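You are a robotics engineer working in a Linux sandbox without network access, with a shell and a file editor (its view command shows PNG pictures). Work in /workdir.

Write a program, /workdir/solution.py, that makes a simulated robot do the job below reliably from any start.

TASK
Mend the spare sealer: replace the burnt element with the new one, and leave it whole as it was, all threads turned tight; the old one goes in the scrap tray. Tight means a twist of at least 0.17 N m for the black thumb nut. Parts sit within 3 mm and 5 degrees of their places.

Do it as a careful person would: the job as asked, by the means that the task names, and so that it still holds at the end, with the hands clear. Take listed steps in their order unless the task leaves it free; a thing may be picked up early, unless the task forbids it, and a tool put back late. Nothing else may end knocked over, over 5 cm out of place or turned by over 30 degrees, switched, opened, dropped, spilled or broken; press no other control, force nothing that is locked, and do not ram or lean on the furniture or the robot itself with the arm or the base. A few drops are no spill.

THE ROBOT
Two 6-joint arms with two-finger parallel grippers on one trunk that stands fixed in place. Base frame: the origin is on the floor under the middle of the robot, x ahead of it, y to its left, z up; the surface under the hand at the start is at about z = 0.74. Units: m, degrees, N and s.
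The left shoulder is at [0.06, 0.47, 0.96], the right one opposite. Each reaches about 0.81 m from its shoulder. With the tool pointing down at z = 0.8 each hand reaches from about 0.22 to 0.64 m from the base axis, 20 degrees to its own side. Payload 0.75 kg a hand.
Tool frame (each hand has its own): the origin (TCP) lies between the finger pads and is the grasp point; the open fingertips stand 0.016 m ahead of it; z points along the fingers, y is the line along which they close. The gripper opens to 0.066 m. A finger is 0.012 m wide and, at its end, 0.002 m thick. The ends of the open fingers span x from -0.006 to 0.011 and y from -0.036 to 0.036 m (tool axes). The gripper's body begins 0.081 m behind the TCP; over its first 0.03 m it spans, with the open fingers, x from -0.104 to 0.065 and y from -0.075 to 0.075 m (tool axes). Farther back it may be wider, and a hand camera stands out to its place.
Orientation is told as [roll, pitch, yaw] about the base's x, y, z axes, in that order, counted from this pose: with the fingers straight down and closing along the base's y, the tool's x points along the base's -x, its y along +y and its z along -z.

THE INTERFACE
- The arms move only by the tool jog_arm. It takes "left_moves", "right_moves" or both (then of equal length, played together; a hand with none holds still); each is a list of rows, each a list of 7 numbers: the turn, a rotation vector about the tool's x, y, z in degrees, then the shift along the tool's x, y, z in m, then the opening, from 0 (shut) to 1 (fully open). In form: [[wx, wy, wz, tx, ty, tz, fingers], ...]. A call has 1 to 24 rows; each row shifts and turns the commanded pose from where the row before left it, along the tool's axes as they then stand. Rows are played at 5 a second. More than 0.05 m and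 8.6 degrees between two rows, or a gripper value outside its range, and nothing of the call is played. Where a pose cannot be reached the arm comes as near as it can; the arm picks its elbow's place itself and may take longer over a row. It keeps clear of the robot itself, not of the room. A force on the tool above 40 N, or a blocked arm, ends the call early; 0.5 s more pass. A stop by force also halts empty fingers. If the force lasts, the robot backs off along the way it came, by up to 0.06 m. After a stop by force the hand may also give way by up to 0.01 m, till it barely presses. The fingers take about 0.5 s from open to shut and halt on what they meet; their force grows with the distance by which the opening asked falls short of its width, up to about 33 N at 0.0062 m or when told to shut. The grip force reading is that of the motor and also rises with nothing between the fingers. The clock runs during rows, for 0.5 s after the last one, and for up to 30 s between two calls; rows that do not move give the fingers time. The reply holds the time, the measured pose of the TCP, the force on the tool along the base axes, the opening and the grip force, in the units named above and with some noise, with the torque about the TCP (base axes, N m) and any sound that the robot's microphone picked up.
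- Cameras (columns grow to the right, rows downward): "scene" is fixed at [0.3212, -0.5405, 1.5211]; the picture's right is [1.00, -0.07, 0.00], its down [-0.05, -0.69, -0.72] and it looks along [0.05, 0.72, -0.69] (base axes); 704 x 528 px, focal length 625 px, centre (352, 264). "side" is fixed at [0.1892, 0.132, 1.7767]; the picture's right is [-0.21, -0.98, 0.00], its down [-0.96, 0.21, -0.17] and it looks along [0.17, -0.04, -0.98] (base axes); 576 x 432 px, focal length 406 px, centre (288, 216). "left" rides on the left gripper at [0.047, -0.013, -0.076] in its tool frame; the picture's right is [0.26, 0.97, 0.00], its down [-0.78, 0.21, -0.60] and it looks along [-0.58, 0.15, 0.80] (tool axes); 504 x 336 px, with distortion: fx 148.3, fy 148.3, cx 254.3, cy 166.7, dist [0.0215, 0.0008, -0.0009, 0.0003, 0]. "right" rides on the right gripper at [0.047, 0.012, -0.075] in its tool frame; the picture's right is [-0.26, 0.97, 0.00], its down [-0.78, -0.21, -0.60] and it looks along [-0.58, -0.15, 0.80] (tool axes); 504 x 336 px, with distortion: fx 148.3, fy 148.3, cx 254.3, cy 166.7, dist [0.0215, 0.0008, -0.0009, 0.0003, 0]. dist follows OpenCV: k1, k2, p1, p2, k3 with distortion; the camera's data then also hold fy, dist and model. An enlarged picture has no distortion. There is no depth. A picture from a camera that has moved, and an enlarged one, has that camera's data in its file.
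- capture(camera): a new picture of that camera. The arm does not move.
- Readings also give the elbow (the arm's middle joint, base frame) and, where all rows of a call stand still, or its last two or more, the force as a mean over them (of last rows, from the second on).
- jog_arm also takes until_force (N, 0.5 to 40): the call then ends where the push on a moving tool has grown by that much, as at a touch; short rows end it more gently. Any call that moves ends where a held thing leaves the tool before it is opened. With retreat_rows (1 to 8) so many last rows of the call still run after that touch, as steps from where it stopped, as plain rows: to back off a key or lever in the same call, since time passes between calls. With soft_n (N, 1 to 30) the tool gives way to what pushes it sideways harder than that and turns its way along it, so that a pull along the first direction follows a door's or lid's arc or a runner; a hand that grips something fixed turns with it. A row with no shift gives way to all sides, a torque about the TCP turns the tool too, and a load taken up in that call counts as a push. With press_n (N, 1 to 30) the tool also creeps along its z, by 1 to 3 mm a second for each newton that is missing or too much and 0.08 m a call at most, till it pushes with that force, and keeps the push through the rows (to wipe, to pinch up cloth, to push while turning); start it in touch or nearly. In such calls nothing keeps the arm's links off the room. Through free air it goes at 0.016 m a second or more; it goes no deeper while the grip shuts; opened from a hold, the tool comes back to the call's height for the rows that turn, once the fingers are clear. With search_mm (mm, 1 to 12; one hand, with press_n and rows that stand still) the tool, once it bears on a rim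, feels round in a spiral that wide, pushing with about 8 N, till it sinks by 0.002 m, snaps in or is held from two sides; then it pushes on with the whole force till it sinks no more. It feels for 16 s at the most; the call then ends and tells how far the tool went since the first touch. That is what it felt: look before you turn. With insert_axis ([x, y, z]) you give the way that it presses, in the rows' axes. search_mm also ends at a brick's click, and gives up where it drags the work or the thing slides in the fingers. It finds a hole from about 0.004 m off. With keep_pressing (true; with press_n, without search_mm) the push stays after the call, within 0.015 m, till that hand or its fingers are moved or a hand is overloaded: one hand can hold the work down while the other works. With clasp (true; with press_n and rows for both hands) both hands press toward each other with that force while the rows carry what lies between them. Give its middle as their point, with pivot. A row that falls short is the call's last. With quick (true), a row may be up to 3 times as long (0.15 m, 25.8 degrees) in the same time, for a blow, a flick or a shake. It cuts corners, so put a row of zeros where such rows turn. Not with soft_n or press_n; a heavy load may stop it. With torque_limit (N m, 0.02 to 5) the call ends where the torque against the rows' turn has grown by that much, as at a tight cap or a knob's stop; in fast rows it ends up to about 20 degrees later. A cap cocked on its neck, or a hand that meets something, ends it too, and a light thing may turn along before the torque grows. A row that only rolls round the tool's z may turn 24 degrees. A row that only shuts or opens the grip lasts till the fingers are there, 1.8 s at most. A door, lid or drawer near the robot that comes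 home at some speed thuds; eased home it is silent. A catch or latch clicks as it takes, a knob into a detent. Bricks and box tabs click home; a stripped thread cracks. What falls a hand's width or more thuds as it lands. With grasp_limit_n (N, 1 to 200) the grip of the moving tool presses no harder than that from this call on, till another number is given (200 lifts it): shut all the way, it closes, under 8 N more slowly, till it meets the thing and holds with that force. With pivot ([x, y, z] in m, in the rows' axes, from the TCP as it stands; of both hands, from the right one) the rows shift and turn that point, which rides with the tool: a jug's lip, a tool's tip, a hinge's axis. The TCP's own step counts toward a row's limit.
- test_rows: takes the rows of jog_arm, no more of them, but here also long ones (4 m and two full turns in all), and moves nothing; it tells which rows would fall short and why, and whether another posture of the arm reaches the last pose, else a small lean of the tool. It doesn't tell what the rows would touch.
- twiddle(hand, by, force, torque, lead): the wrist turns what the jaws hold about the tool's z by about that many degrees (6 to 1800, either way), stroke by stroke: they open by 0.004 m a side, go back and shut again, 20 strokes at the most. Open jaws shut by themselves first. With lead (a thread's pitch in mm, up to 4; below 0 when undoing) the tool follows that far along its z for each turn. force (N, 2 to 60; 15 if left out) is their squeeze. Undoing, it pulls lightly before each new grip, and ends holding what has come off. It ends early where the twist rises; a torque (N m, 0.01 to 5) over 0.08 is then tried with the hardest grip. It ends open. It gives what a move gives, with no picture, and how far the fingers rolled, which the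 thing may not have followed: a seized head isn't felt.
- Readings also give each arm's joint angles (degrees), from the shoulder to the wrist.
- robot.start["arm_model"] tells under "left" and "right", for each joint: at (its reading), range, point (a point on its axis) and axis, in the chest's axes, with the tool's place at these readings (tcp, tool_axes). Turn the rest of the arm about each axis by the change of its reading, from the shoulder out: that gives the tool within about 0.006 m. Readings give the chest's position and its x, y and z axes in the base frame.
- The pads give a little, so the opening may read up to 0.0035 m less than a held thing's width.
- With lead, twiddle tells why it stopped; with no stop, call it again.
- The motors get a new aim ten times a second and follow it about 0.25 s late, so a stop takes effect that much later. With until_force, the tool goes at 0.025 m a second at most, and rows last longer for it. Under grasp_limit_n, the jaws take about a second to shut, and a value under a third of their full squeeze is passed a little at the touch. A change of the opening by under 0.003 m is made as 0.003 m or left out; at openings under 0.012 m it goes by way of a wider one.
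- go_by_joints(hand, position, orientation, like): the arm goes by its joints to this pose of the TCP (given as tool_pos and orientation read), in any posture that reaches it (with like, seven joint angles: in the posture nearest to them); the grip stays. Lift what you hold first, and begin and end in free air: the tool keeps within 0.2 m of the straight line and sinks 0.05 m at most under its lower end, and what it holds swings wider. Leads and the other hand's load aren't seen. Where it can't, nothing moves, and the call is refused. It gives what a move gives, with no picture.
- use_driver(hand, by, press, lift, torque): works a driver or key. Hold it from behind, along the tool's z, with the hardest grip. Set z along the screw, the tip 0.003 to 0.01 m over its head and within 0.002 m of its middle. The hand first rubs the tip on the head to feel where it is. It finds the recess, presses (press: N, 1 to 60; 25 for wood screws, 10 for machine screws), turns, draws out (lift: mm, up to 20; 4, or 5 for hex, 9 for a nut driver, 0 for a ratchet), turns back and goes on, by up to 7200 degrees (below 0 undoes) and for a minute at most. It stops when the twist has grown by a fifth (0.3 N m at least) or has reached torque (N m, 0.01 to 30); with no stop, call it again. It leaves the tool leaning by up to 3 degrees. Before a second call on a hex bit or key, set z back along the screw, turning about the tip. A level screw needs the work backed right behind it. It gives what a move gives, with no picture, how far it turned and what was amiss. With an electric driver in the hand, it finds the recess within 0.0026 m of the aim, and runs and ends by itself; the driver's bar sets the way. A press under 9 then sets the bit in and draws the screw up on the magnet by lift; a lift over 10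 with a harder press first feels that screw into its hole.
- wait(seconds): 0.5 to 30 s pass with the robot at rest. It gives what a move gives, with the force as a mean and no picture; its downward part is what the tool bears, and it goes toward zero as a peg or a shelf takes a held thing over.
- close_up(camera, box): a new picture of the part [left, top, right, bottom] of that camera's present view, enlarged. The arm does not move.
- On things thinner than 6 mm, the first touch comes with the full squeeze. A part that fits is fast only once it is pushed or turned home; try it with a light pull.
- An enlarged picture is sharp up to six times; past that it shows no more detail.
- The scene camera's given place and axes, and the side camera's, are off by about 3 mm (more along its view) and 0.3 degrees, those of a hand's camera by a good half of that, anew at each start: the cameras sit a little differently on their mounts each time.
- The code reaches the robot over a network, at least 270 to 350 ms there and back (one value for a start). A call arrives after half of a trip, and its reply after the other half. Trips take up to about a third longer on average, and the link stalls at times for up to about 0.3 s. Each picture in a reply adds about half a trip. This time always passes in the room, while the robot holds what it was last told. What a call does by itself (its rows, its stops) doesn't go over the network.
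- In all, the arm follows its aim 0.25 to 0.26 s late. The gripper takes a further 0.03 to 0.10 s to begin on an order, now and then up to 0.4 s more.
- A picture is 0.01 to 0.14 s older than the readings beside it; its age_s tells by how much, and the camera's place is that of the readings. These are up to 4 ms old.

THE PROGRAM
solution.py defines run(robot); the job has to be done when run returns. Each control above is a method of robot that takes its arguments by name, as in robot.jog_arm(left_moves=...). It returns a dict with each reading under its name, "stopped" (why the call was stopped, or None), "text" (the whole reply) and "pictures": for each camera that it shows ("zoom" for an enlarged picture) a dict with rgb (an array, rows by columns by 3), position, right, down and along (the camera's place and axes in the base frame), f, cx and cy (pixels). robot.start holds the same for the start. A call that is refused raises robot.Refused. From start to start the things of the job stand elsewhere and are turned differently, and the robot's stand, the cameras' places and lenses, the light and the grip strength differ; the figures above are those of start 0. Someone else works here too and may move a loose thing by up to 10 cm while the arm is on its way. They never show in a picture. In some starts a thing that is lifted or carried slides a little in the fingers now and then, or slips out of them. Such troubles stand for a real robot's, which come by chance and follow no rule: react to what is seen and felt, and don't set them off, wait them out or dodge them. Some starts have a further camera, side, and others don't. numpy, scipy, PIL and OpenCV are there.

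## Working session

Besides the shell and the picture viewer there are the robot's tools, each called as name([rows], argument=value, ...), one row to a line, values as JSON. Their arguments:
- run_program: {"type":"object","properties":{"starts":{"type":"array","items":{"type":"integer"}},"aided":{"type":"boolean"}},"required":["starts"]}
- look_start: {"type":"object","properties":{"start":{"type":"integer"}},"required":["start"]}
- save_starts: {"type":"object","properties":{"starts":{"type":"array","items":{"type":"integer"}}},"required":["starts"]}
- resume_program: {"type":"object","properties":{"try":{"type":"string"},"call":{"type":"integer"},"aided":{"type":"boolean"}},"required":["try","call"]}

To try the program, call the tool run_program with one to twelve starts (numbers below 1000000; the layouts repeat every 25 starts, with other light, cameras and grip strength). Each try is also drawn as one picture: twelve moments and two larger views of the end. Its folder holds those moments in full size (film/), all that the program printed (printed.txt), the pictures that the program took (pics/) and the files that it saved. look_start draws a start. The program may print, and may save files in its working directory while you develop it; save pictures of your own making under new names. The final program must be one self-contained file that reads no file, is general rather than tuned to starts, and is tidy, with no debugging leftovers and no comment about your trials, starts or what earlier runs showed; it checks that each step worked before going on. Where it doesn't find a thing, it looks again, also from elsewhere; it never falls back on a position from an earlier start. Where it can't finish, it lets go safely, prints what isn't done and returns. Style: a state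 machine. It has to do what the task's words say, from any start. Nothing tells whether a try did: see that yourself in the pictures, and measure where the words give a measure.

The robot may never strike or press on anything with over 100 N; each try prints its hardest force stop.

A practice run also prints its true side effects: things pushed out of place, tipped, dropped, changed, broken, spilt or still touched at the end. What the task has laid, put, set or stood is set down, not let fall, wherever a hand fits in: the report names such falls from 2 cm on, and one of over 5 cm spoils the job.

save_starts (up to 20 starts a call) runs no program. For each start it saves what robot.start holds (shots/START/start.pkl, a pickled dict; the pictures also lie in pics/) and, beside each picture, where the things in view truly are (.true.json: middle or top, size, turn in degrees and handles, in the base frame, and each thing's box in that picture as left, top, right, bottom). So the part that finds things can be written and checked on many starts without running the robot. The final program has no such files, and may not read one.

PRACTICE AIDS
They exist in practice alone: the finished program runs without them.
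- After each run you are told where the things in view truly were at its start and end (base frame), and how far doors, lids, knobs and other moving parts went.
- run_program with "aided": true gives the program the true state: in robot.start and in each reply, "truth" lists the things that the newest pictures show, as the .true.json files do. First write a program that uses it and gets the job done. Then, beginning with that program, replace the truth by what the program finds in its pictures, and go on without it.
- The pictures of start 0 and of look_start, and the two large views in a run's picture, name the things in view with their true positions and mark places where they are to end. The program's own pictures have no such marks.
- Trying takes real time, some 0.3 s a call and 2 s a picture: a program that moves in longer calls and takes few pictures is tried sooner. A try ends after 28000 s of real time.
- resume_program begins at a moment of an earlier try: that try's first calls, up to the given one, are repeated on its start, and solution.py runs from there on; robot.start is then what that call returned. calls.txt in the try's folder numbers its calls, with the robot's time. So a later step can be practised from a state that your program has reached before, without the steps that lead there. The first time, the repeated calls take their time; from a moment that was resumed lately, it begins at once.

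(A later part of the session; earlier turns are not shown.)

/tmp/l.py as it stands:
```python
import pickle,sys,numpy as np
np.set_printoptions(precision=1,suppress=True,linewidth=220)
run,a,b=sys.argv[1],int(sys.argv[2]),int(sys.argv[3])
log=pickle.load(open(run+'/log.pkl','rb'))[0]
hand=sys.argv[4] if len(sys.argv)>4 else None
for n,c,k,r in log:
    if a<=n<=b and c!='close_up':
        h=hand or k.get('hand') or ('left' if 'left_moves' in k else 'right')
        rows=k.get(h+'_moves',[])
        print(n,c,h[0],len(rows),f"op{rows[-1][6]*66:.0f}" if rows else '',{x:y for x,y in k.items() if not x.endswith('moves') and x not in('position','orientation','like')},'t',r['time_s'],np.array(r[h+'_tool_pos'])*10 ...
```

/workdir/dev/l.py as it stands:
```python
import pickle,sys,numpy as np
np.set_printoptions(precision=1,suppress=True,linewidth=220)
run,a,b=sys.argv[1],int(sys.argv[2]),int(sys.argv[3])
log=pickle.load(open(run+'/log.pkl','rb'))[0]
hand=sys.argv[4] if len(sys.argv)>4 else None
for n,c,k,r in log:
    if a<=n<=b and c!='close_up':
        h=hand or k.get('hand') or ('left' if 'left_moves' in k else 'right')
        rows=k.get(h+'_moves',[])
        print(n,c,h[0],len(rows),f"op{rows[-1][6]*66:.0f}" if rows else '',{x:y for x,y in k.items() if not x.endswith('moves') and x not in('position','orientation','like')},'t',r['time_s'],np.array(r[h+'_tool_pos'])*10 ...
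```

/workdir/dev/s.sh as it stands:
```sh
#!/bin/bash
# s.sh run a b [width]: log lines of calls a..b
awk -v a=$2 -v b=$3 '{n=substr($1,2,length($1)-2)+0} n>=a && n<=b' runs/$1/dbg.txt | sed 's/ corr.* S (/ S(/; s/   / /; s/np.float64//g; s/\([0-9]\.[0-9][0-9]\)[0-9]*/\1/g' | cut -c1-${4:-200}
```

run_program(starts=[25,26,31,33,35,52,53,54,55,57,59,61], aided=true)

```text
start 25: the program ran to its end; ended at 1708 s after 887 calls; force stops 0; side effects: none; picture: runs/023_start25/film.png
truly, at the start (base frame, m): spare sealer middle [0.456, 0.127, 0.796], turned -93.0 degrees; new element middle [0.263, 0.07, 0.758], turned -90.0 degrees; jaw cover middle [0.454, 0.102, 0.802], turned -93.0 degrees; black thumb nut middle [0.46, 0.202, 0.814], turned -93.0 degrees; black thumb nut middle [0.448, 0.002, 0.814], turned -93.0 degrees; scrap tray top [0.568, 0.077, 0.744], turned -90.0 degrees; spare sealer arm middle [0.468, 0.328, 0.985], turned to 115.0 degrees (shut 0.0, open 115.0); strip rest middle [0.307, 0.07, 0.748], turned -90.0 degrees; folded red t-shirt middle [0.448, -0.2, 0.771], turned -88.0 degrees; folded grey t-shirt middle [0.445, -0.196, 0.75], turned -91.0 degrees; scrap tray middle [0.568, 0.077, 0.753], turned -90.0 degrees; sealer leaflet middle [0.755, 0.056, 0.873], turned -82.0 degrees
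truly, at the end (base frame, m): spare sealer middle [0.454, 0.127, 0.796], turned -94.0 degrees; new element middle [0.451, 0.103, 0.802], turned -94.0 degrees; jaw cover middle [0.452, 0.101, 0.802], turned -94.0 degrees; black thumb nut middle [0.459, 0.202, 0.814], turned -40.0 degrees; black thumb nut middle [0.445, 0.002, 0.814], turned 119.0 degrees; burnt element middle [0.578, 0.085, 0.746], turned -89.0 degrees; scrap tray top [0.568, 0.077, 0.744], turned -90.0 degrees; yellow t-shirt middle [0.37, -0.44, 0.77], its own corners (two of the hem, then the upper outer ends) [[0.293, -0.419, 0.742], [0.359, -0.468, 0.744], [0.359, -0.525, 0.741], [0.315, -0.351, 0.741]], the middle of its top edge [0.469, -0.464, 0.749], 17% lying open; spare sealer arm middle [0.468, 0.327, 0.985], turned to 115.0 degrees (shut 0.0, open 115.0)
truly, parts that move: spare sealer arm turns from 0 (shut) to 115 (open) degrees: 115 at the start, 115 to 115 on the way, 115 at the end
Done: the new element is in, the cover is on, both nuts are tight and the old element is in the tray.

start 26: the program ran to its end; ended at 1713 s after 939 calls; force stops 0; side effects: none; picture: runs/023_start26/film.png
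truly, at the start (base frame, m): spare sealer middle [0.453, -0.01, 0.796], turned -98.0 degrees; new element middle [0.261, -0.065, 0.758], turned -98.0 degrees; jaw cover middle [0.449, -0.035, 0.802], turned -98.0 degrees; black thumb nut middle [0.463, 0.064, 0.814], turned -98.0 degrees; black thumb nut middle [0.436, -0.134, 0.814], turned -98.0 degrees; scrap tray top [0.562, -0.067, 0.744], turned -92.0 degrees; spare sealer arm middle [0.481, 0.189, 0.985], turned to 115.0 degrees (shut 0.0, open 115.0); strip rest middle [0.305, -0.071, 0.748], turned -98.0 degrees; folded red t-shirt middle [0.428, -0.337, 0.771], turned -91.0 degrees; folded grey t-shirt middle [0.425, -0.334, 0.75], turned -94.0 degrees; scrap tray middle [0.562, -0.067, 0.753], turned -92.0 degrees; sealer leaflet middle [0.764, -0.056, 0.873], turned -95.0 degrees
truly, at the end (base frame, m): spare sealer middle [0.451, -0.011, 0.796], turned -99.0 degrees; new element middle [0.448, -0.035, 0.802], turned -99.0 degrees; jaw cover middle [0.447, -0.035, 0.802], turned -99.0 degrees; black thumb nut middle [0.462, 0.063, 0.814], turned 77.0 degrees; black thumb nut middle [0.432, -0.134, 0.814], turned 165.0 degrees; burnt element middle [0.565, -0.077, 0.746], turned -89.0 degrees; scrap tray top [0.562, -0.067, 0.744], turned -92.0 degrees; yellow t-shirt middle [0.339, -0.573, 0.77], its own corners (two of the hem, then the upper outer ends) [[0.262, -0.549, 0.742], [0.327, -0.601, 0.744], [0.323, -0.658, 0.741], [0.288, -0.482, 0.741]], the middle of its top edge [0.436, -0.602, 0.749], 17% lying open; folded red t-shirt middle [0.428, -0.337, 0.771], turned -91.0 degrees; folded grey t-shirt middle [0.425, -0.334, 0.75], turned -94.0 degrees; spare sealer arm middle [0.481,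 0.188, 0.985], turned to 115.0 degrees (shut 0.0, open 115.0)
truly, parts that move: spare sealer arm turns from 0 (shut) to 115 (open) degrees: 115 at the start, 115 to 115 on the way, 115 at the end
Done: the new element is in, the cover is on, both nuts are tight and the old element is in the tray.

start 31: the program ran to its end; ended at 891 s after 484 calls; force stops 0; side effects: burnt strip was dropped, not set down; picture: runs/023_start31/film.png
truly, at the start (base frame, m): spare sealer middle [0.481, -0.058, 0.796], turned -102.0 degrees; new element middle [0.284, -0.048, 0.758], turned -100.0 degrees; jaw cover middle [0.476, -0.082, 0.802], turned -102.0 degrees; black thumb nut middle [0.497, 0.015, 0.814], turned -102.0 degrees; black thumb nut middle [0.454, -0.18, 0.814], turned -102.0 degrees; scrap tray top [0.57, -0.123, 0.744], turned -99.0 degrees; spare sealer arm middle [0.524, 0.138, 0.985], turned to 115.0 degrees (shut 0.0, open 115.0); folded red t-shirt middle [0.406, -0.376, 0.771], turned -98.0 degrees; folded grey t-shirt middle [0.404, -0.372, 0.75], turned -100.0 degrees; strip rest middle [0.327, -0.056, 0.748], turned -100.0 degrees; sealer leaflet middle [0.703, -0.25, 0.873], turned -99.0 degrees; scrap tray middle [0.57, -0.123, 0.753], turned -99.0 degrees; yellow t-shirt middle [0.29, -0.6, 0.77], its own corners (two of the hem, then the upper outer ends) [[0.217, -0.567, 0.742], [0.275, -0.626, 0.744], [0.265, -0.683, 0.741], [0.25, -0.503, 0.741]], the middle of its top edge [0.383, -0.64, 0.749], 17% lying open
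truly, at the end (base frame, m): spare sealer middle [0.48, -0.058, 0.796], turned -103.0 degrees; new element middle [0.284, -0.048, 0.758], turned -100.0 degrees; jaw cover middle [0.368, -0.063, 0.761], turned -100.0 degrees; black thumb nut middle [0.336, -0.038, 0.752], turned -152.0 degrees; black thumb nut middle [0.319, -0.075, 0.752], turned -62.0 degrees; burnt element middle [0.527, -0.098, 0.742], turned -99.0 degrees; scrap tray top [0.571, -0.123, 0.744], turned -99.0 degrees; yellow t-shirt middle [0.29, -0.6, 0.77], its own corners (two of the hem, then the upper outer ends) [[0.217, -0.567, 0.742], [0.275, -0.626, 0.744], [0.265, -0.683, 0.741], [0.25, -0.503, 0.741]], the middle of its top edge [0.383, -0.64, 0.749], 17% lying open; folded red t-shirt middle [0.406, -0.376, 0.771], turned -98.0 degrees; folded grey t-shirt middle [0.404, -0.372, 0.75], turned -100.0 degrees
truly, parts that move: spare sealer arm turns from 0 (shut) to 115 (open) degrees: 115 at the start, 115 to 115 on the way, 115 at the end
Not done: burnt element to the scrap tray

start 33: the program ran to its end; ended at 1665 s after 843 calls; force stops 0; side effects: none; picture: runs/023_start33/film.png
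truly, at the start (base frame, m): spare sealer middle [0.429, 0.115, 0.796], turned -78.0 degrees; new element middle [0.267, 0.06, 0.758], turned -81.0 degrees; jaw cover middle [0.434, 0.09, 0.802], turned -78.0 degrees; black thumb nut middle [0.414, 0.188, 0.814], turned -78.0 degrees; black thumb nut middle [0.454, -0.007, 0.814], turned -78.0 degrees; scrap tray top [0.549, 0.117, 0.744], turned -77.0 degrees; spare sealer arm middle [0.388, 0.312, 0.985], turned to 115.0 degrees (shut 0.0, open 115.0); strip rest middle [0.31, 0.066, 0.748], turned -81.0 degrees; folded red t-shirt middle [0.494, -0.18, 0.771], turned -75.0 degrees; folded grey t-shirt middle [0.491, -0.177, 0.75], turned -78.0 degrees; scrap tray middle [0.549, 0.117, 0.753], turned -77.0 degrees; sealer leaflet middle [0.715, 0.176, 0.873], turned -73.0 degrees
truly, at the end (base frame, m): spare sealer middle [0.415, 0.114, 0.796], turned -75.0 degrees; new element middle [0.422, 0.09, 0.802], turned -75.0 degrees; jaw cover middle [0.422, 0.089, 0.802], turned -75.0 degrees; black thumb nut middle [0.396, 0.186, 0.814], turned -57.0 degrees; black thumb nut middle [0.447, -0.007, 0.814], turned 106.0 degrees; burnt element middle [0.557, 0.128, 0.746], turned -77.0 degrees; scrap tray top [0.549, 0.117, 0.744], turned -77.0 degrees; spare sealer arm middle [0.364, 0.308, 0.985], turned to 115.0 degrees (shut 0.0, open 115.0); yellow t-shirt middle [0.473, -0.432, 0.77], its own corners (two of the hem, then the upper outer ends) [[0.393, -0.429, 0.742], [0.469, -0.462, 0.744], [0.481, -0.518, 0.741], [0.399, -0.358, 0.741]], the middle of its top edge [0.575, -0.433, 0.749], 17% lying open
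truly, parts that move: spare sealer arm turns from 0 (shut) to 115 (open) degrees: 115 at the start, 115 to 115 on the way, 115 at the end
Done: the new element is in, the cover is on, both nuts are tight and the old element is in the tray.

start 35: the program ran to its end; ended at 1651 s after 862 calls; force stops 0; side effects: none; picture: runs/023_start35/film.png
truly, at the start (base frame, m): spare sealer middle [0.464, 0.118, 0.796], turned -75.0 degrees; new element middle [0.277, 0.149, 0.758], turned -88.0 degrees; jaw cover middle [0.471, 0.094, 0.802], turned -75.0 degrees; black thumb nut middle [0.445, 0.191, 0.814], turned -75.0 degrees; black thumb nut middle [0.497, -0.002, 0.814], turned -75.0 degrees; scrap tray top [0.585, 0.123, 0.744], turned -76.0 degrees; spare sealer arm middle [0.412, 0.312, 0.985], turned to 115.0 degrees (shut 0.0, open 115.0); strip rest middle [0.321, 0.151, 0.748], turned -88.0 degrees; folded red t-shirt middle [0.534, -0.175, 0.771], turned -75.0 degrees; folded grey t-shirt middle [0.53, -0.172, 0.75], turned -77.0 degrees; scrap tray middle [0.585, 0.123, 0.753], turned -76.0 degrees
truly, at the end (base frame, m): spare sealer middle [0.46, 0.12, 0.796], turned -76.0 degrees; new element middle [0.467, 0.095, 0.802], turned -76.0 degrees; jaw cover middle [0.467, 0.095, 0.802], turned -76.0 degrees; black thumb nut middle [0.442, 0.193, 0.814], turned -72.0 degrees; black thumb nut middle [0.49, -0.001, 0.814], turned 175.0 degrees; burnt element middle [0.586, 0.132, 0.746], turned -83.0 degrees; scrap tray top [0.585, 0.123, 0.744], turned -76.0 degrees; spare sealer arm middle [0.412, 0.315, 0.985], turned to 115.0 degrees (shut 0.0, open 115.0); yellow t-shirt middle [0.515, -0.426, 0.77], its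 own corners (two of the hem, then the upper outer ends) [[0.435, -0.425, 0.742], [0.511, -0.456, 0.744], [0.524, -0.512, 0.741], [0.44, -0.353, 0.741]], the middle of its top edge [0.617, -0.426, 0.749], 17% lying open
truly, parts that move: spare sealer arm turns from 0 (shut) to 115 (open) degrees: 115 at the start, 115 to 115 on the way, 115 at the end
Done: the new element is in, the cover is on, both nuts are tight and the old element is in the tray.

start 52: the program ran to its end; ended at 1658 s after 862 calls; force stops 0; side effects: none; picture: runs/023_start52/film.png
truly, at the start (base frame, m): spare sealer middle [0.473, 0.087, 0.796], turned -86.0 degrees; new element middle [0.293, 0.042, 0.758], turned -71.0 degrees; jaw cover middle [0.475, 0.062, 0.802], turned -86.0 degrees; black thumb nut middle [0.469, 0.162, 0.814], turned -86.0 degrees; black thumb nut middle [0.481, -0.038, 0.814], turned -86.0 degrees; scrap tray top [0.584, 0.077, 0.744], turned -80.0 degrees; spare sealer arm middle [0.461, 0.287, 0.985], turned to 115.0 degrees (shut 0.0, open 115.0); strip rest middle [0.334, 0.056, 0.748], turned -71.0 degrees; folded red t-shirt middle [0.513, -0.216, 0.771], turned -78.0 degrees; folded grey t-shirt middle [0.51, -0.213, 0.75], turned -81.0 degrees; scrap tray middle [0.584, 0.077, 0.753], turned -80.0 degrees
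truly, at the end (base frame, m): spare sealer middle [0.471, 0.087, 0.796], turned -86.0 degrees; new element middle [0.473, 0.062, 0.802], turned -87.0 degrees; jaw cover middle [0.473, 0.062, 0.802], turned -86.0 degrees; black thumb nut middle [0.467, 0.162, 0.814], turned -36.0 degrees; black thumb nut middle [0.479, -0.038, 0.814], turned -138.0 degrees; burnt element middle [0.587, 0.092, 0.746], turned -81.0 degrees; scrap tray top [0.584, 0.077, 0.744], turned -80.0 degrees; spare sealer arm middle [0.459, 0.288, 0.985], turned to 115.0 degrees (shut 0.0, open 115.0); yellow t-shirt middle [0.479, -0.466, 0.77], its own corners (two of the hem, then the upper outer ends) [[0.399, -0.46, 0.742], [0.473, -0.496, 0.744], [0.482, -0.552, 0.741], [0.408, -0.388, 0.741]], the middle of its top edge [0.58, -0.472, 0.749], 17% lying open
truly, parts that move: spare sealer arm turns from 0 (shut) to 115 (open) degrees: 115 at the start, 115 to 115 on the way, 115 at the end
Done: the new element is in, the cover is on, both nuts are tight and the old element is in the tray.

start 53: the program ran to its end; ended at 1665 s after 849 calls; force stops 0; side effects: none; picture: runs/023_start53/film.png
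truly, at the start (base frame, m): spare sealer middle [0.465, 0.076, 0.796], turned -72.0 degrees; new element middle [0.281, 0.03, 0.758], turned -77.0 degrees; jaw cover middle [0.472, 0.052, 0.802], turned -72.0 degrees; black thumb nut middle [0.442, 0.147, 0.814], turned -72.0 degrees; black thumb nut middle [0.503, -0.043, 0.814], turned -72.0 degrees; scrap tray top [0.577, 0.073, 0.744], turned -78.0 degrees; spare sealer arm middle [0.404, 0.267, 0.985], turned to 115.0 degrees (shut 0.0, open 115.0); strip rest middle [0.323, 0.04, 0.748], turned -77.0 degrees; scrap tray middle [0.577, 0.073, 0.753], turned -78.0 degrees; folded red t-shirt middle [0.516, -0.223, 0.771], turned -76.0 degrees; folded grey t-shirt middle [0.513, -0.22, 0.75], turned -79.0 degrees
truly, at the end (base frame, m): spare sealer middle [0.464, 0.076, 0.796], turned -72.0 degrees; new element middle [0.473, 0.052, 0.802], turned -72.0 degrees; jaw cover middle [0.472, 0.052, 0.802], turned -72.0 degrees; black thumb nut middle [0.441, 0.148, 0.814], turned -19.0 degrees; black thumb nut middle [0.503, -0.042, 0.814], turned 172.0 degrees; burnt element middle [0.586, 0.076, 0.746], turned -73.0 degrees; scrap tray top [0.577, 0.073, 0.744], turned -78.0 degrees; spare sealer arm middle [0.402, 0.267, 0.985], turned to 115.0 degrees (shut 0.0, open 115.0); yellow t-shirt middle [0.49, -0.474, 0.77], its own corners (two of the hem, then the upper outer ends) [[0.41, -0.47, 0.742], [0.486, -0.504, 0.744], [0.497, -0.56, 0.741], [0.417, -0.398, 0.741]], the middle of its top edge [0.592, -0.477, 0.749], 17% lying open
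truly, parts that move: spare sealer arm turns from 0 (shut) to 115 (open) degrees: 115 at the start, 115 to 115 on the way, 115 at the end
Done: the new element is in, the cover is on, both nuts are tight and the old element is in the tray.

start 54: the program ran to its end; ended at 1754 s after 988 calls; force stops 0; side effects: none; picture: runs/023_start54/film.png
truly, at the start (base frame, m): spare sealer middle [0.476, -0.075, 0.796], turned -80.0 degrees; new element middle [0.297, -0.095, 0.758], turned -89.0 degrees; jaw cover middle [0.48, -0.1, 0.802], turned -80.0 degrees; black thumb nut middle [0.463, -0.002, 0.814], turned -80.0 degrees; black thumb nut middle [0.497, -0.199, 0.814], turned -80.0 degrees; scrap tray top [0.593, -0.093, 0.744], turned -87.0 degrees; spare sealer arm middle [0.441, 0.122, 0.985], turned to 115.0 degrees (shut 0.0, open 115.0); strip rest middle [0.341, -0.095, 0.748], turned -89.0 degrees; folded red t-shirt middle [0.486, -0.375, 0.771], turned -86.0 degrees; folded grey t-shirt middle [0.483, -0.372, 0.75], turned -88.0 degrees; scrap tray middle [0.593, -0.093, 0.753], turned -87.0 degrees
truly, at the end (base frame, m): spare sealer middle [0.473, -0.077, 0.796], turned -81.0 degrees; new element middle [0.477, -0.101, 0.802], turned -81.0 degrees; jaw cover middle [0.476, -0.101, 0.802], turned -81.0 degrees; black thumb nut middle [0.461, -0.003, 0.814], turned -114.0 degrees; black thumb nut middle [0.493, -0.201, 0.814], turned -68.0 degrees; burnt element middle [0.602, -0.091, 0.746], turned -86.0 degrees; scrap tray top [0.591, -0.093, 0.744], turned -88.0 degrees; yellow t-shirt middle [0.419, -0.618, 0.77], its own corners (two of the hem, then the upper outer ends) [[0.341, -0.601, 0.742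], [0.41, -0.647, 0.744], [0.412, -0.704, 0.741], [0.36, -0.532, 0.741]], the middle of its top edge [0.519, -0.638, 0.749], 17% lying open; folded red t-shirt middle [0.486, -0.375, 0.771], turned -86.0 degrees; folded grey t-shirt middle [0.483, -0.372, 0.75], turned -88.0 degrees
truly, parts that move: spare sealer arm turns from 0 (shut) to 115 (open) degrees: 115 at the start, 115 to 115 on the way, 115 at the end
Done: the new element is in, the cover is on, both nuts are tight and the old element is in the tray.

start 55: the program ran to its end; ended at 1600 s after 861 calls; force stops 0; side effects: none; picture: runs/023_start55/film.png
truly, at the start (base frame, m): spare sealer middle [0.47, 0.083, 0.796], turned -91.0 degrees; new element middle [0.293, -0.013, 0.758], turned -84.0 degrees; jaw cover middle [0.47, 0.058, 0.802], turned -91.0 degrees; black thumb nut middle [0.471, 0.158, 0.814], turned -91.0 degrees; black thumb nut middle [0.469, -0.042, 0.814], turned -91.0 degrees; burnt element middle [0.47, 0.058, 0.802], turned -91.0 degrees; scrap tray top [0.589, 0.031, 0.744], turned -88.0 degrees; spare sealer arm middle [0.472, 0.283, 0.985], turned to 115.0 degrees (shut 0.0, open 115.0); strip rest middle [0.337, -0.008, 0.748], turned -84.0 degrees; folded red t-shirt middle [0.476, -0.249, 0.771], turned -87.0 degrees; folded grey t-shirt middle [0.473, -0.245, 0.75], turned -89.0 degrees; scrap tray middle [0.589, 0.031, 0.753], turned -88.0 degrees
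truly, at the end (base frame, m): spare sealer middle [0.469, 0.084, 0.796], turned -90.0 degrees; new element middle [0.469, 0.058, 0.802], turned -90.0 degrees; jaw cover middle [0.469, 0.059, 0.802], turned -90.0 degrees; black thumb nut middle [0.469, 0.159, 0.814], turned -88.0 degrees; black thumb nut middle [0.468, -0.041, 0.814], turned -115.0 degrees; burnt element middle [0.6, 0.04, 0.746], turned -89.0 degrees; scrap tray top [0.589, 0.031, 0.744], turned -88.0 degrees; yellow t-shirt middle [0.405, -0.491, 0.77], its own corners (two of the hem, then the upper outer ends) [[0.327, -0.472, 0.742], [0.395, -0.519, 0.744], [0.396, -0.576, 0.741], [0.347, -0.403, 0.741]], the middle of its top edge [0.504, -0.512, 0.749], 17% lying open; spare sealer arm middle [0.469, 0.284, 0.985], turned to 115.0 degrees (shut 0.0, open 115.0); folded red t-shirt middle [0.476, -0.249, 0.771], turned -87.0 degrees; folded grey t-shirt middle [0.473, -0.245, 0.75], turned -89.0 degrees
truly, parts that move: spare sealer arm turns from 0 (shut) to 115 (open) degrees: 115 at the start, 115 to 115 on the way, 115 at the end
Done: the new element is in, the cover is on, both nuts are tight and the old element is in the tray.

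start 57: the program ran to its end; ended at 1641 s after 865 calls; force stops 0; side effects: none; picture: runs/023_start57/film.png
truly, at the start (base frame, m): spare sealer middle [0.468, 0.073, 0.796], turned -89.0 degrees; new element middle [0.304, 0.101, 0.758], turned -92.0 degrees; jaw cover middle [0.468, 0.048, 0.802], turned -89.0 degrees; black thumb nut middle [0.467, 0.148, 0.814], turned -89.0 degrees; black thumb nut middle [0.47, -0.052, 0.814], turned -89.0 degrees; scrap tray top [0.586, 0.046, 0.744], turned -91.0 degrees; spare sealer arm middle [0.465, 0.274, 0.985], turned to 115.0 degrees (shut 0.0, open 115.0); folded red t-shirt middle [0.461, -0.229, 0.771], turned -89.0 degrees; folded grey t-shirt middle [0.458, -0.226, 0.75], turned -92.0 degrees; strip rest middle [0.348, 0.099, 0.748], turned -92.0 degrees; scrap tray middle [0.586, 0.046, 0.753], turned -91.0 degrees
truly, at the end (base frame, m): spare sealer middle [0.463, 0.073, 0.796], turned -90.0 degrees; new element middle [0.463, 0.047, 0.802], turned -90.0 degrees; jaw cover middle [0.464, 0.048, 0.802], turned -91.0 degrees; black thumb nut middle [0.464, 0.148, 0.814], turned 16.0 degrees; black thumb nut middle [0.462, -0.052, 0.814], turned -15.0 degrees; burnt element middle [0.6, 0.054, 0.746], turned -88.0 degrees; scrap tray top [0.586, 0.046, 0.744], turned -91.0 degrees; yellow t-shirt middle [0.379, -0.468, 0.77], its own corners (two of the hem, then the upper outer ends) [[0.302, -0.446, 0.742], [0.368, -0.496, 0.744], [0.366, -0.553, 0.741], [0.325, -0.378, 0.741]], the middle of its top edge [0.477, -0.493, 0.749], 17% lying open; spare sealer arm middle [0.465, 0.274, 0.985], turned to 115.0 degrees (shut 0.0, open 115.0); folded red t-shirt middle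 [0.461, -0.229, 0.771], turned -89.0 degrees
truly, parts that move: spare sealer arm turns from 0 (shut) to 115 (open) degrees: 115 at the start, 115 to 115 on the way, 115 at the end
Done: the new element is in, the cover is on, both nuts are tight and the old element is in the tray.

start 59: the program ran to its end; ended at 1660 s after 873 calls; force stops 0; side effects: none; picture: runs/023_start59/film.png
truly, at the start (base frame, m): spare sealer middle [0.48, 0.148, 0.796], turned -79.0 degrees; new element middle [0.305, 0.113, 0.758], turned -69.0 degrees; jaw cover middle [0.485, 0.124, 0.802], turned -79.0 degrees; black thumb nut middle [0.466, 0.222, 0.814], turned -79.0 degrees; black thumb nut middle [0.505, 0.026, 0.814], turned -79.0 degrees; scrap tray top [0.592, 0.149, 0.744], turned -76.0 degrees; spare sealer arm middle [0.441, 0.345, 0.985], turned to 115.0 degrees (shut 0.0, open 115.0); strip rest middle [0.346, 0.129, 0.748], turned -69.0 degrees; folded red t-shirt middle [0.542, -0.149, 0.771], turned -74.0 degrees; folded grey t-shirt middle [0.538, -0.146, 0.75], turned -77.0 degrees; scrap tray middle [0.592, 0.149, 0.753], turned -76.0 degrees
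truly, at the end (base frame, m): spare sealer middle [0.478, 0.149, 0.796], turned -79.0 degrees; new element middle [0.482, 0.124, 0.802], turned -79.0 degrees; jaw cover middle [0.482, 0.125, 0.802], turned -79.0 degrees; black thumb nut middle [0.464, 0.223, 0.814], turned -31.0 degrees; black thumb nut middle [0.501, 0.027, 0.814], turned 122.0 degrees; burnt element middle [0.591, 0.158, 0.746], turned -75.0 degrees; scrap tray top [0.592, 0.149, 0.744], turned -76.0 degrees; spare sealer arm middle [0.44, 0.347, 0.985], turned to 115.0 degrees (shut 0.0, open 115.0); yellow t-shirt middle [0.524, -0.4, 0.77], its own corners (two of the hem, then the upper outer ends) [[0.444, -0.399, 0.742], [0.521, -0.43, 0.744], [0.534, -0.486, 0.741], [0.449, -0.327, 0.741]], the middle of its top edge [0.626, -0.4, 0.749], 17% lying open
truly, parts that move: spare sealer arm turns from 0 (shut) to 115 (open) degrees: 115 at the start, 115 to 115 on the way, 115 at the end
Done: the new element is in, the cover is on, both nuts are tight and the old element is in the tray.

start 61: the program ran to its end; ended at 1711 s after 979 calls; force stops 0; side effects: none; picture: runs/023_start61/film.png
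truly, at the start (base frame, m): spare sealer middle [0.467, -0.069, 0.796], turned -91.0 degrees; new element middle [0.288, -0.046, 0.758], turned -97.0 degrees; jaw cover middle [0.467, -0.094, 0.802], turned -91.0 degrees; black thumb nut middle [0.468, 0.006, 0.814], turned -91.0 degrees; black thumb nut middle [0.465, -0.194, 0.814], turned -91.0 degrees; scrap tray top [0.589, -0.103, 0.744], turned -94.0 degrees; spare sealer arm middle [0.471, 0.132, 0.985], turned to 115.0 degrees (shut 0.0, open 115.0); strip rest middle [0.332, -0.051, 0.748], turned -97.0 degrees; folded red t-shirt middle [0.446, -0.369, 0.771], turned -93.0 degrees; folded grey t-shirt middle [0.443, -0.365, 0.75], turned -96.0 degrees; scrap tray middle [0.589, -0.103, 0.753], turned -94.0 degrees; yellow t-shirt middle [0.348, -0.602, 0.77], its own corners (two of the hem, then the upper outer ends) [[0.273, -0.575, 0.742], [0.335, -0.629, 0.744], [0.33, -0.686, 0.741], [0.3, -0.509, 0.741]], the middle of its top edge [0.444, -0.634, 0.749], 17% lying open
truly, at the end (base frame, m): spare sealer middle [0.465, -0.07, 0.796], turned -91.0 degrees; new element middle [0.465, -0.094, 0.802], turned -91.0 degrees; jaw cover middle [0.465, -0.095, 0.802], turned -91.0 degrees; black thumb nut middle [0.466, 0.005, 0.814], turned 60.0 degrees; black thumb nut middle [0.463, -0.195, 0.814], turned -97.0 degrees; burnt element middle [0.594, -0.112, 0.746], turned -91.0 degrees; scrap tray top [0.589, -0.103, 0.744], turned -94.0 degrees; yellow t-shirt middle [0.348, -0.602, 0.77], its own corners (two of the hem, then the upper outer ends) [[0.273, -0.575, 0.742], [0.335, -0.629, 0.744], [0.33, -0.686, 0.741], [0.3, -0.509, 0.741]], the middle of its top edge [0.444, -0.634, 0.749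], 17% lying open; folded red t-shirt middle [0.446, -0.369, 0.771], turned -93.0 degrees; folded grey t-shirt middle [0.443, -0.365, 0.75], turned -96.0 degrees
truly, parts that move: spare sealer arm turns from 0 (shut) to 115 (open) degrees: 115 at the start, 115 to 115 on the way, 115 at the end
Done: the new element is in, the cover is on, both nuts are tight and the old element is in the tray.
```

```bash
cd /workdir; cat > dev/tt.sh <<'E'
#!/bin/bash
for d in runs/$1_start*; do echo "== ${d##*start}: $(grep -E 'TROUBLE|Traceback' $d/dbg.txt | sed 's/TROUBLE //; s/the commanded pose is now the measured one//; s/the //g; s/is not where it was/?/' | cut -c1-80 | head -12 | tr '\n' '|')"; done
E
chmod +x dev/tt.sh; dev/tt.sh 023; n=$(grep -m1 -n 'burnt.*left the tool\|STATE set_down \[(.burnt' runs/023_start31/dbg.txt | sed 's/.*\[\([0-9]*\)\] STATE.*/\1/'); echo $n; python dev/l.py runs/023_start31 $((n-8)) $((n+16)) | cut -c1-175; dev/s.sh 023_start31 $((n-1)) $((n+30)) 170 | grep -v truth
```

```text
== 25: [355] strip rest ?|[365] strip rest ?|[375] strip rest ?|[385] strip rest ?|[391] strip rest ?|[400] strip rest ?|[410] strip rest ?|
== 26: 
== 31: [402] right hand was stopped in row 5 (right hand): held thing left tool; |[474] no hand can bring burnt element to scrap tray|[475] no hand can bring burnt element to scrap tray|[476] no hand can bring burnt element to scrap tray|[477] no hand can bring burnt element to scrap tray|[478] no hand can bring burnt element to scrap tray|[479] no hand can bring burnt element to scrap tray|[480] no hand can bring burnt element to scrap tray|[481] no hand can bring burnt element to scrap tray|[482] no hand can bring burnt element to scrap tray|
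== 33: 
== 35: 
== 52: 
== 53: 
== 54: [830] front nut did not go onto its studs|
== 55: [443] new element did not go onto its studs|
== 57: 
== 59: [649] left hand cannot bring front nut to sealer|[649] left hand cannot bring front nut to sealer|[649] left hand cannot bring front nut to sealer|[681] left hand cannot reach there|[682] left hand cannot bring front nut to sealer|[682] left hand cannot bring front nut to sealer|
== 61: 
400
392 jog_arm r 3 op27 {} t 777.6 [ 468.5 -119.6  826.2] [ 1.3  0.5 76.6] F [-0.1  2.   3.1] T [-0.1, -0.01, -0.08] w 26.2 0.1 
393 jog_arm r 5 op27 {} t 779.6 [ 468.3 -119.7  811. ] [ 1.4  0.6 76.7] F [3.1 2.1 3.4] T [-0.14, 0.0, -0.09] w 26.2 0.1 
394 jog_arm r 2 op27 {} t 781.0 [ 467.6 -120.3  811.2] [ 1.3  0.5 76.7] F [10.3  9.9 -3.8] T [0.15, -0.08, 0.1] w 26.2 0.0 
395 jog_arm r 2 op0 {} t 782.4 [ 467.7 -120.4  811.4] [ 1.3  0.5 76.6] F [14.8 13.4 -0.4] T [-0.03, 0.14, 0.08] w 12.7 32.8 
396 jog_arm r 5 op0 {} t 784.2 [ 467.9 -120.8  820.1] [ 1.3  0.7 76.6] F [-0.2 -0.3 -7.3] T [0.08, -0.06, 0.06] w 12.7 32.7 
397 jog_arm r 9 op0 {} t 787.0 [ 467.6 -120.9  843.3] [ 1.4  0.7 76.6] F [ 0.3  0.4 -6.4] T [0.08, -0.03, 0.09] w 12.7 32.8 
401 jog_arm r 7 op0 {} t 792.9 [ 557.6 -162.2  884.6] [-7.   1.9 81.8] F [-11.1  -8.5  -1.9] T [0.05, -0.04, 0.09] w 0.0 24.3 stopped in row 5 (right hand): the held thing lef
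402 go_by_joints r 0  {'hand': 'right'} t 794.0 [ 557.1 -162.   884.5] [-6.9  1.8 81.7] F [-4.7 -3.8 -2.5] T [0.03, -0.14, -0.04] w 0.0 24.0 
403 jog_arm r 2 op10 {} t 795.7 [ 556.8 -162.7  885.1] [-6.9  2.  81.7] F [ 3.2  0.9 -1.2] T [0.02, 0.14, 0.01] w 10.0 0.0 
404 jog_arm r 14 op66 {} t 799.4 [ 552.1 -144.6  884. ] [-0.3 -8.3  9.2] F [17.8 12.7 -0.2] T [-0.03, 0.16, 0.07] w 66.0 0.1 
[400] see burnt element held True 0.87 196 n6/7 moved (-0.1 0.5 0.6 1.0 -0.2 -0.2) sd (0.1 0.0 0.3) onS (0.3 -0.3 90.9)
[400] STATE set_down [('burnt element', 'scrap tray')] t=787
[401] !! stopped in row 5 (right hand): the held thing left the tool; the commanded pose is now the measured one ['stopped in row 5 (right hand): the held thing left the 
[402] TROUBLE the right hand was stopped in row 5 (right hand): the held thing left the tool; the commanded pose is now the measured one
[402] STATE back_off [('burnt element', 'scrap tray')] t=794
[403] STATE search [('burnt element', 'scrap tray')] t=796
[405] sight right True 0.94 61 S(476.9 -80.4 -102.4)
[405] see burnt element  True 0.62 94 n2/8 moved (-14.6 1.2 -7.0 0.3 -6.1 0.4) sd (0.6 0.2 1.6) onS (-9.2 52.4 9.0)
[408] sight right True 0.88 86 S(476.8 -80.4 -102.4)
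[408] see burnt element  False 0.58 146 n3/15 moved (7.9 0.2 -0.8 0.8 -1.0 -0.1) sd (0.2 0.1 0.9) onS (-1.4 53.2 9.0)
[411] sight right True 0.88 86 S(476.8 -80.4 -102.4)
[411] see burnt element  False 0.52 131 n3/15 moved (3.2 1.0 -1.2 0.1 -3.3 0.7) sd (0.3 0.1 0.6) onS (8.5 53.4 14.8)
[414] sight right True 0.89 84 S(476.8 -80.4 -102.4)
[414] see burnt element  False 0.46 114 n7/15 moved (-6.3 6.7 -2.6 0.1 -0.0 0.3) sd (0.4 0.1 0.5) onS (1.0 62.1 -0.6)
[417] sight right True 0.89 85 S(476.8 -80.4 -102.4)
[417] see burnt element  False 0.46 116 n3/15 moved (9.3 0.4 -2.9 0.1 0.3 -0.0) sd (0.3 0.1 0.3) onS (1.6 56.4 -0.9)
[424] sight right True 1.00 125 S(476.8 -80.4 -102.5)
[424] see burnt element  False 0.27 40 n4/8 moved (106.0 -47.6 -48.2 0.1 0.4 -11.2) sd (2.3 0.2 1.0) onS (-8.6 -199.3 1.8)
[426] sight right True 1.00 125 S(476.8 -80.4 -102.5)
[426] see burnt element  False 0.21 16 n7/15 moved (-10.7 8.2 1.2 -0.1 -0.5 -0.3) sd (1.2 1.5 2.8) onS (-132.7 -162.9 51.2)
[428] sight right True 1.00 125 S(476.8 -80.3 -102.5)
[428] see burnt element  False 0.30 24 n7/15 moved (-9.1 10.3 1.0 -0.1 -0.3 -1.5) sd (0.9 2.9 2.1) onS (-147.0 -145.7 17.0)
[430] sight right True 1.00 125 S(476.8 -80.3 -102.5)
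[430] see burnt element  False 0.27 22 n7/15 moved (-9.3 8.0 2.1 -0.1 -0.4 -0.5) sd (1.1 1.6 2.6) onS (-151.7 -139.8 4.1)
```

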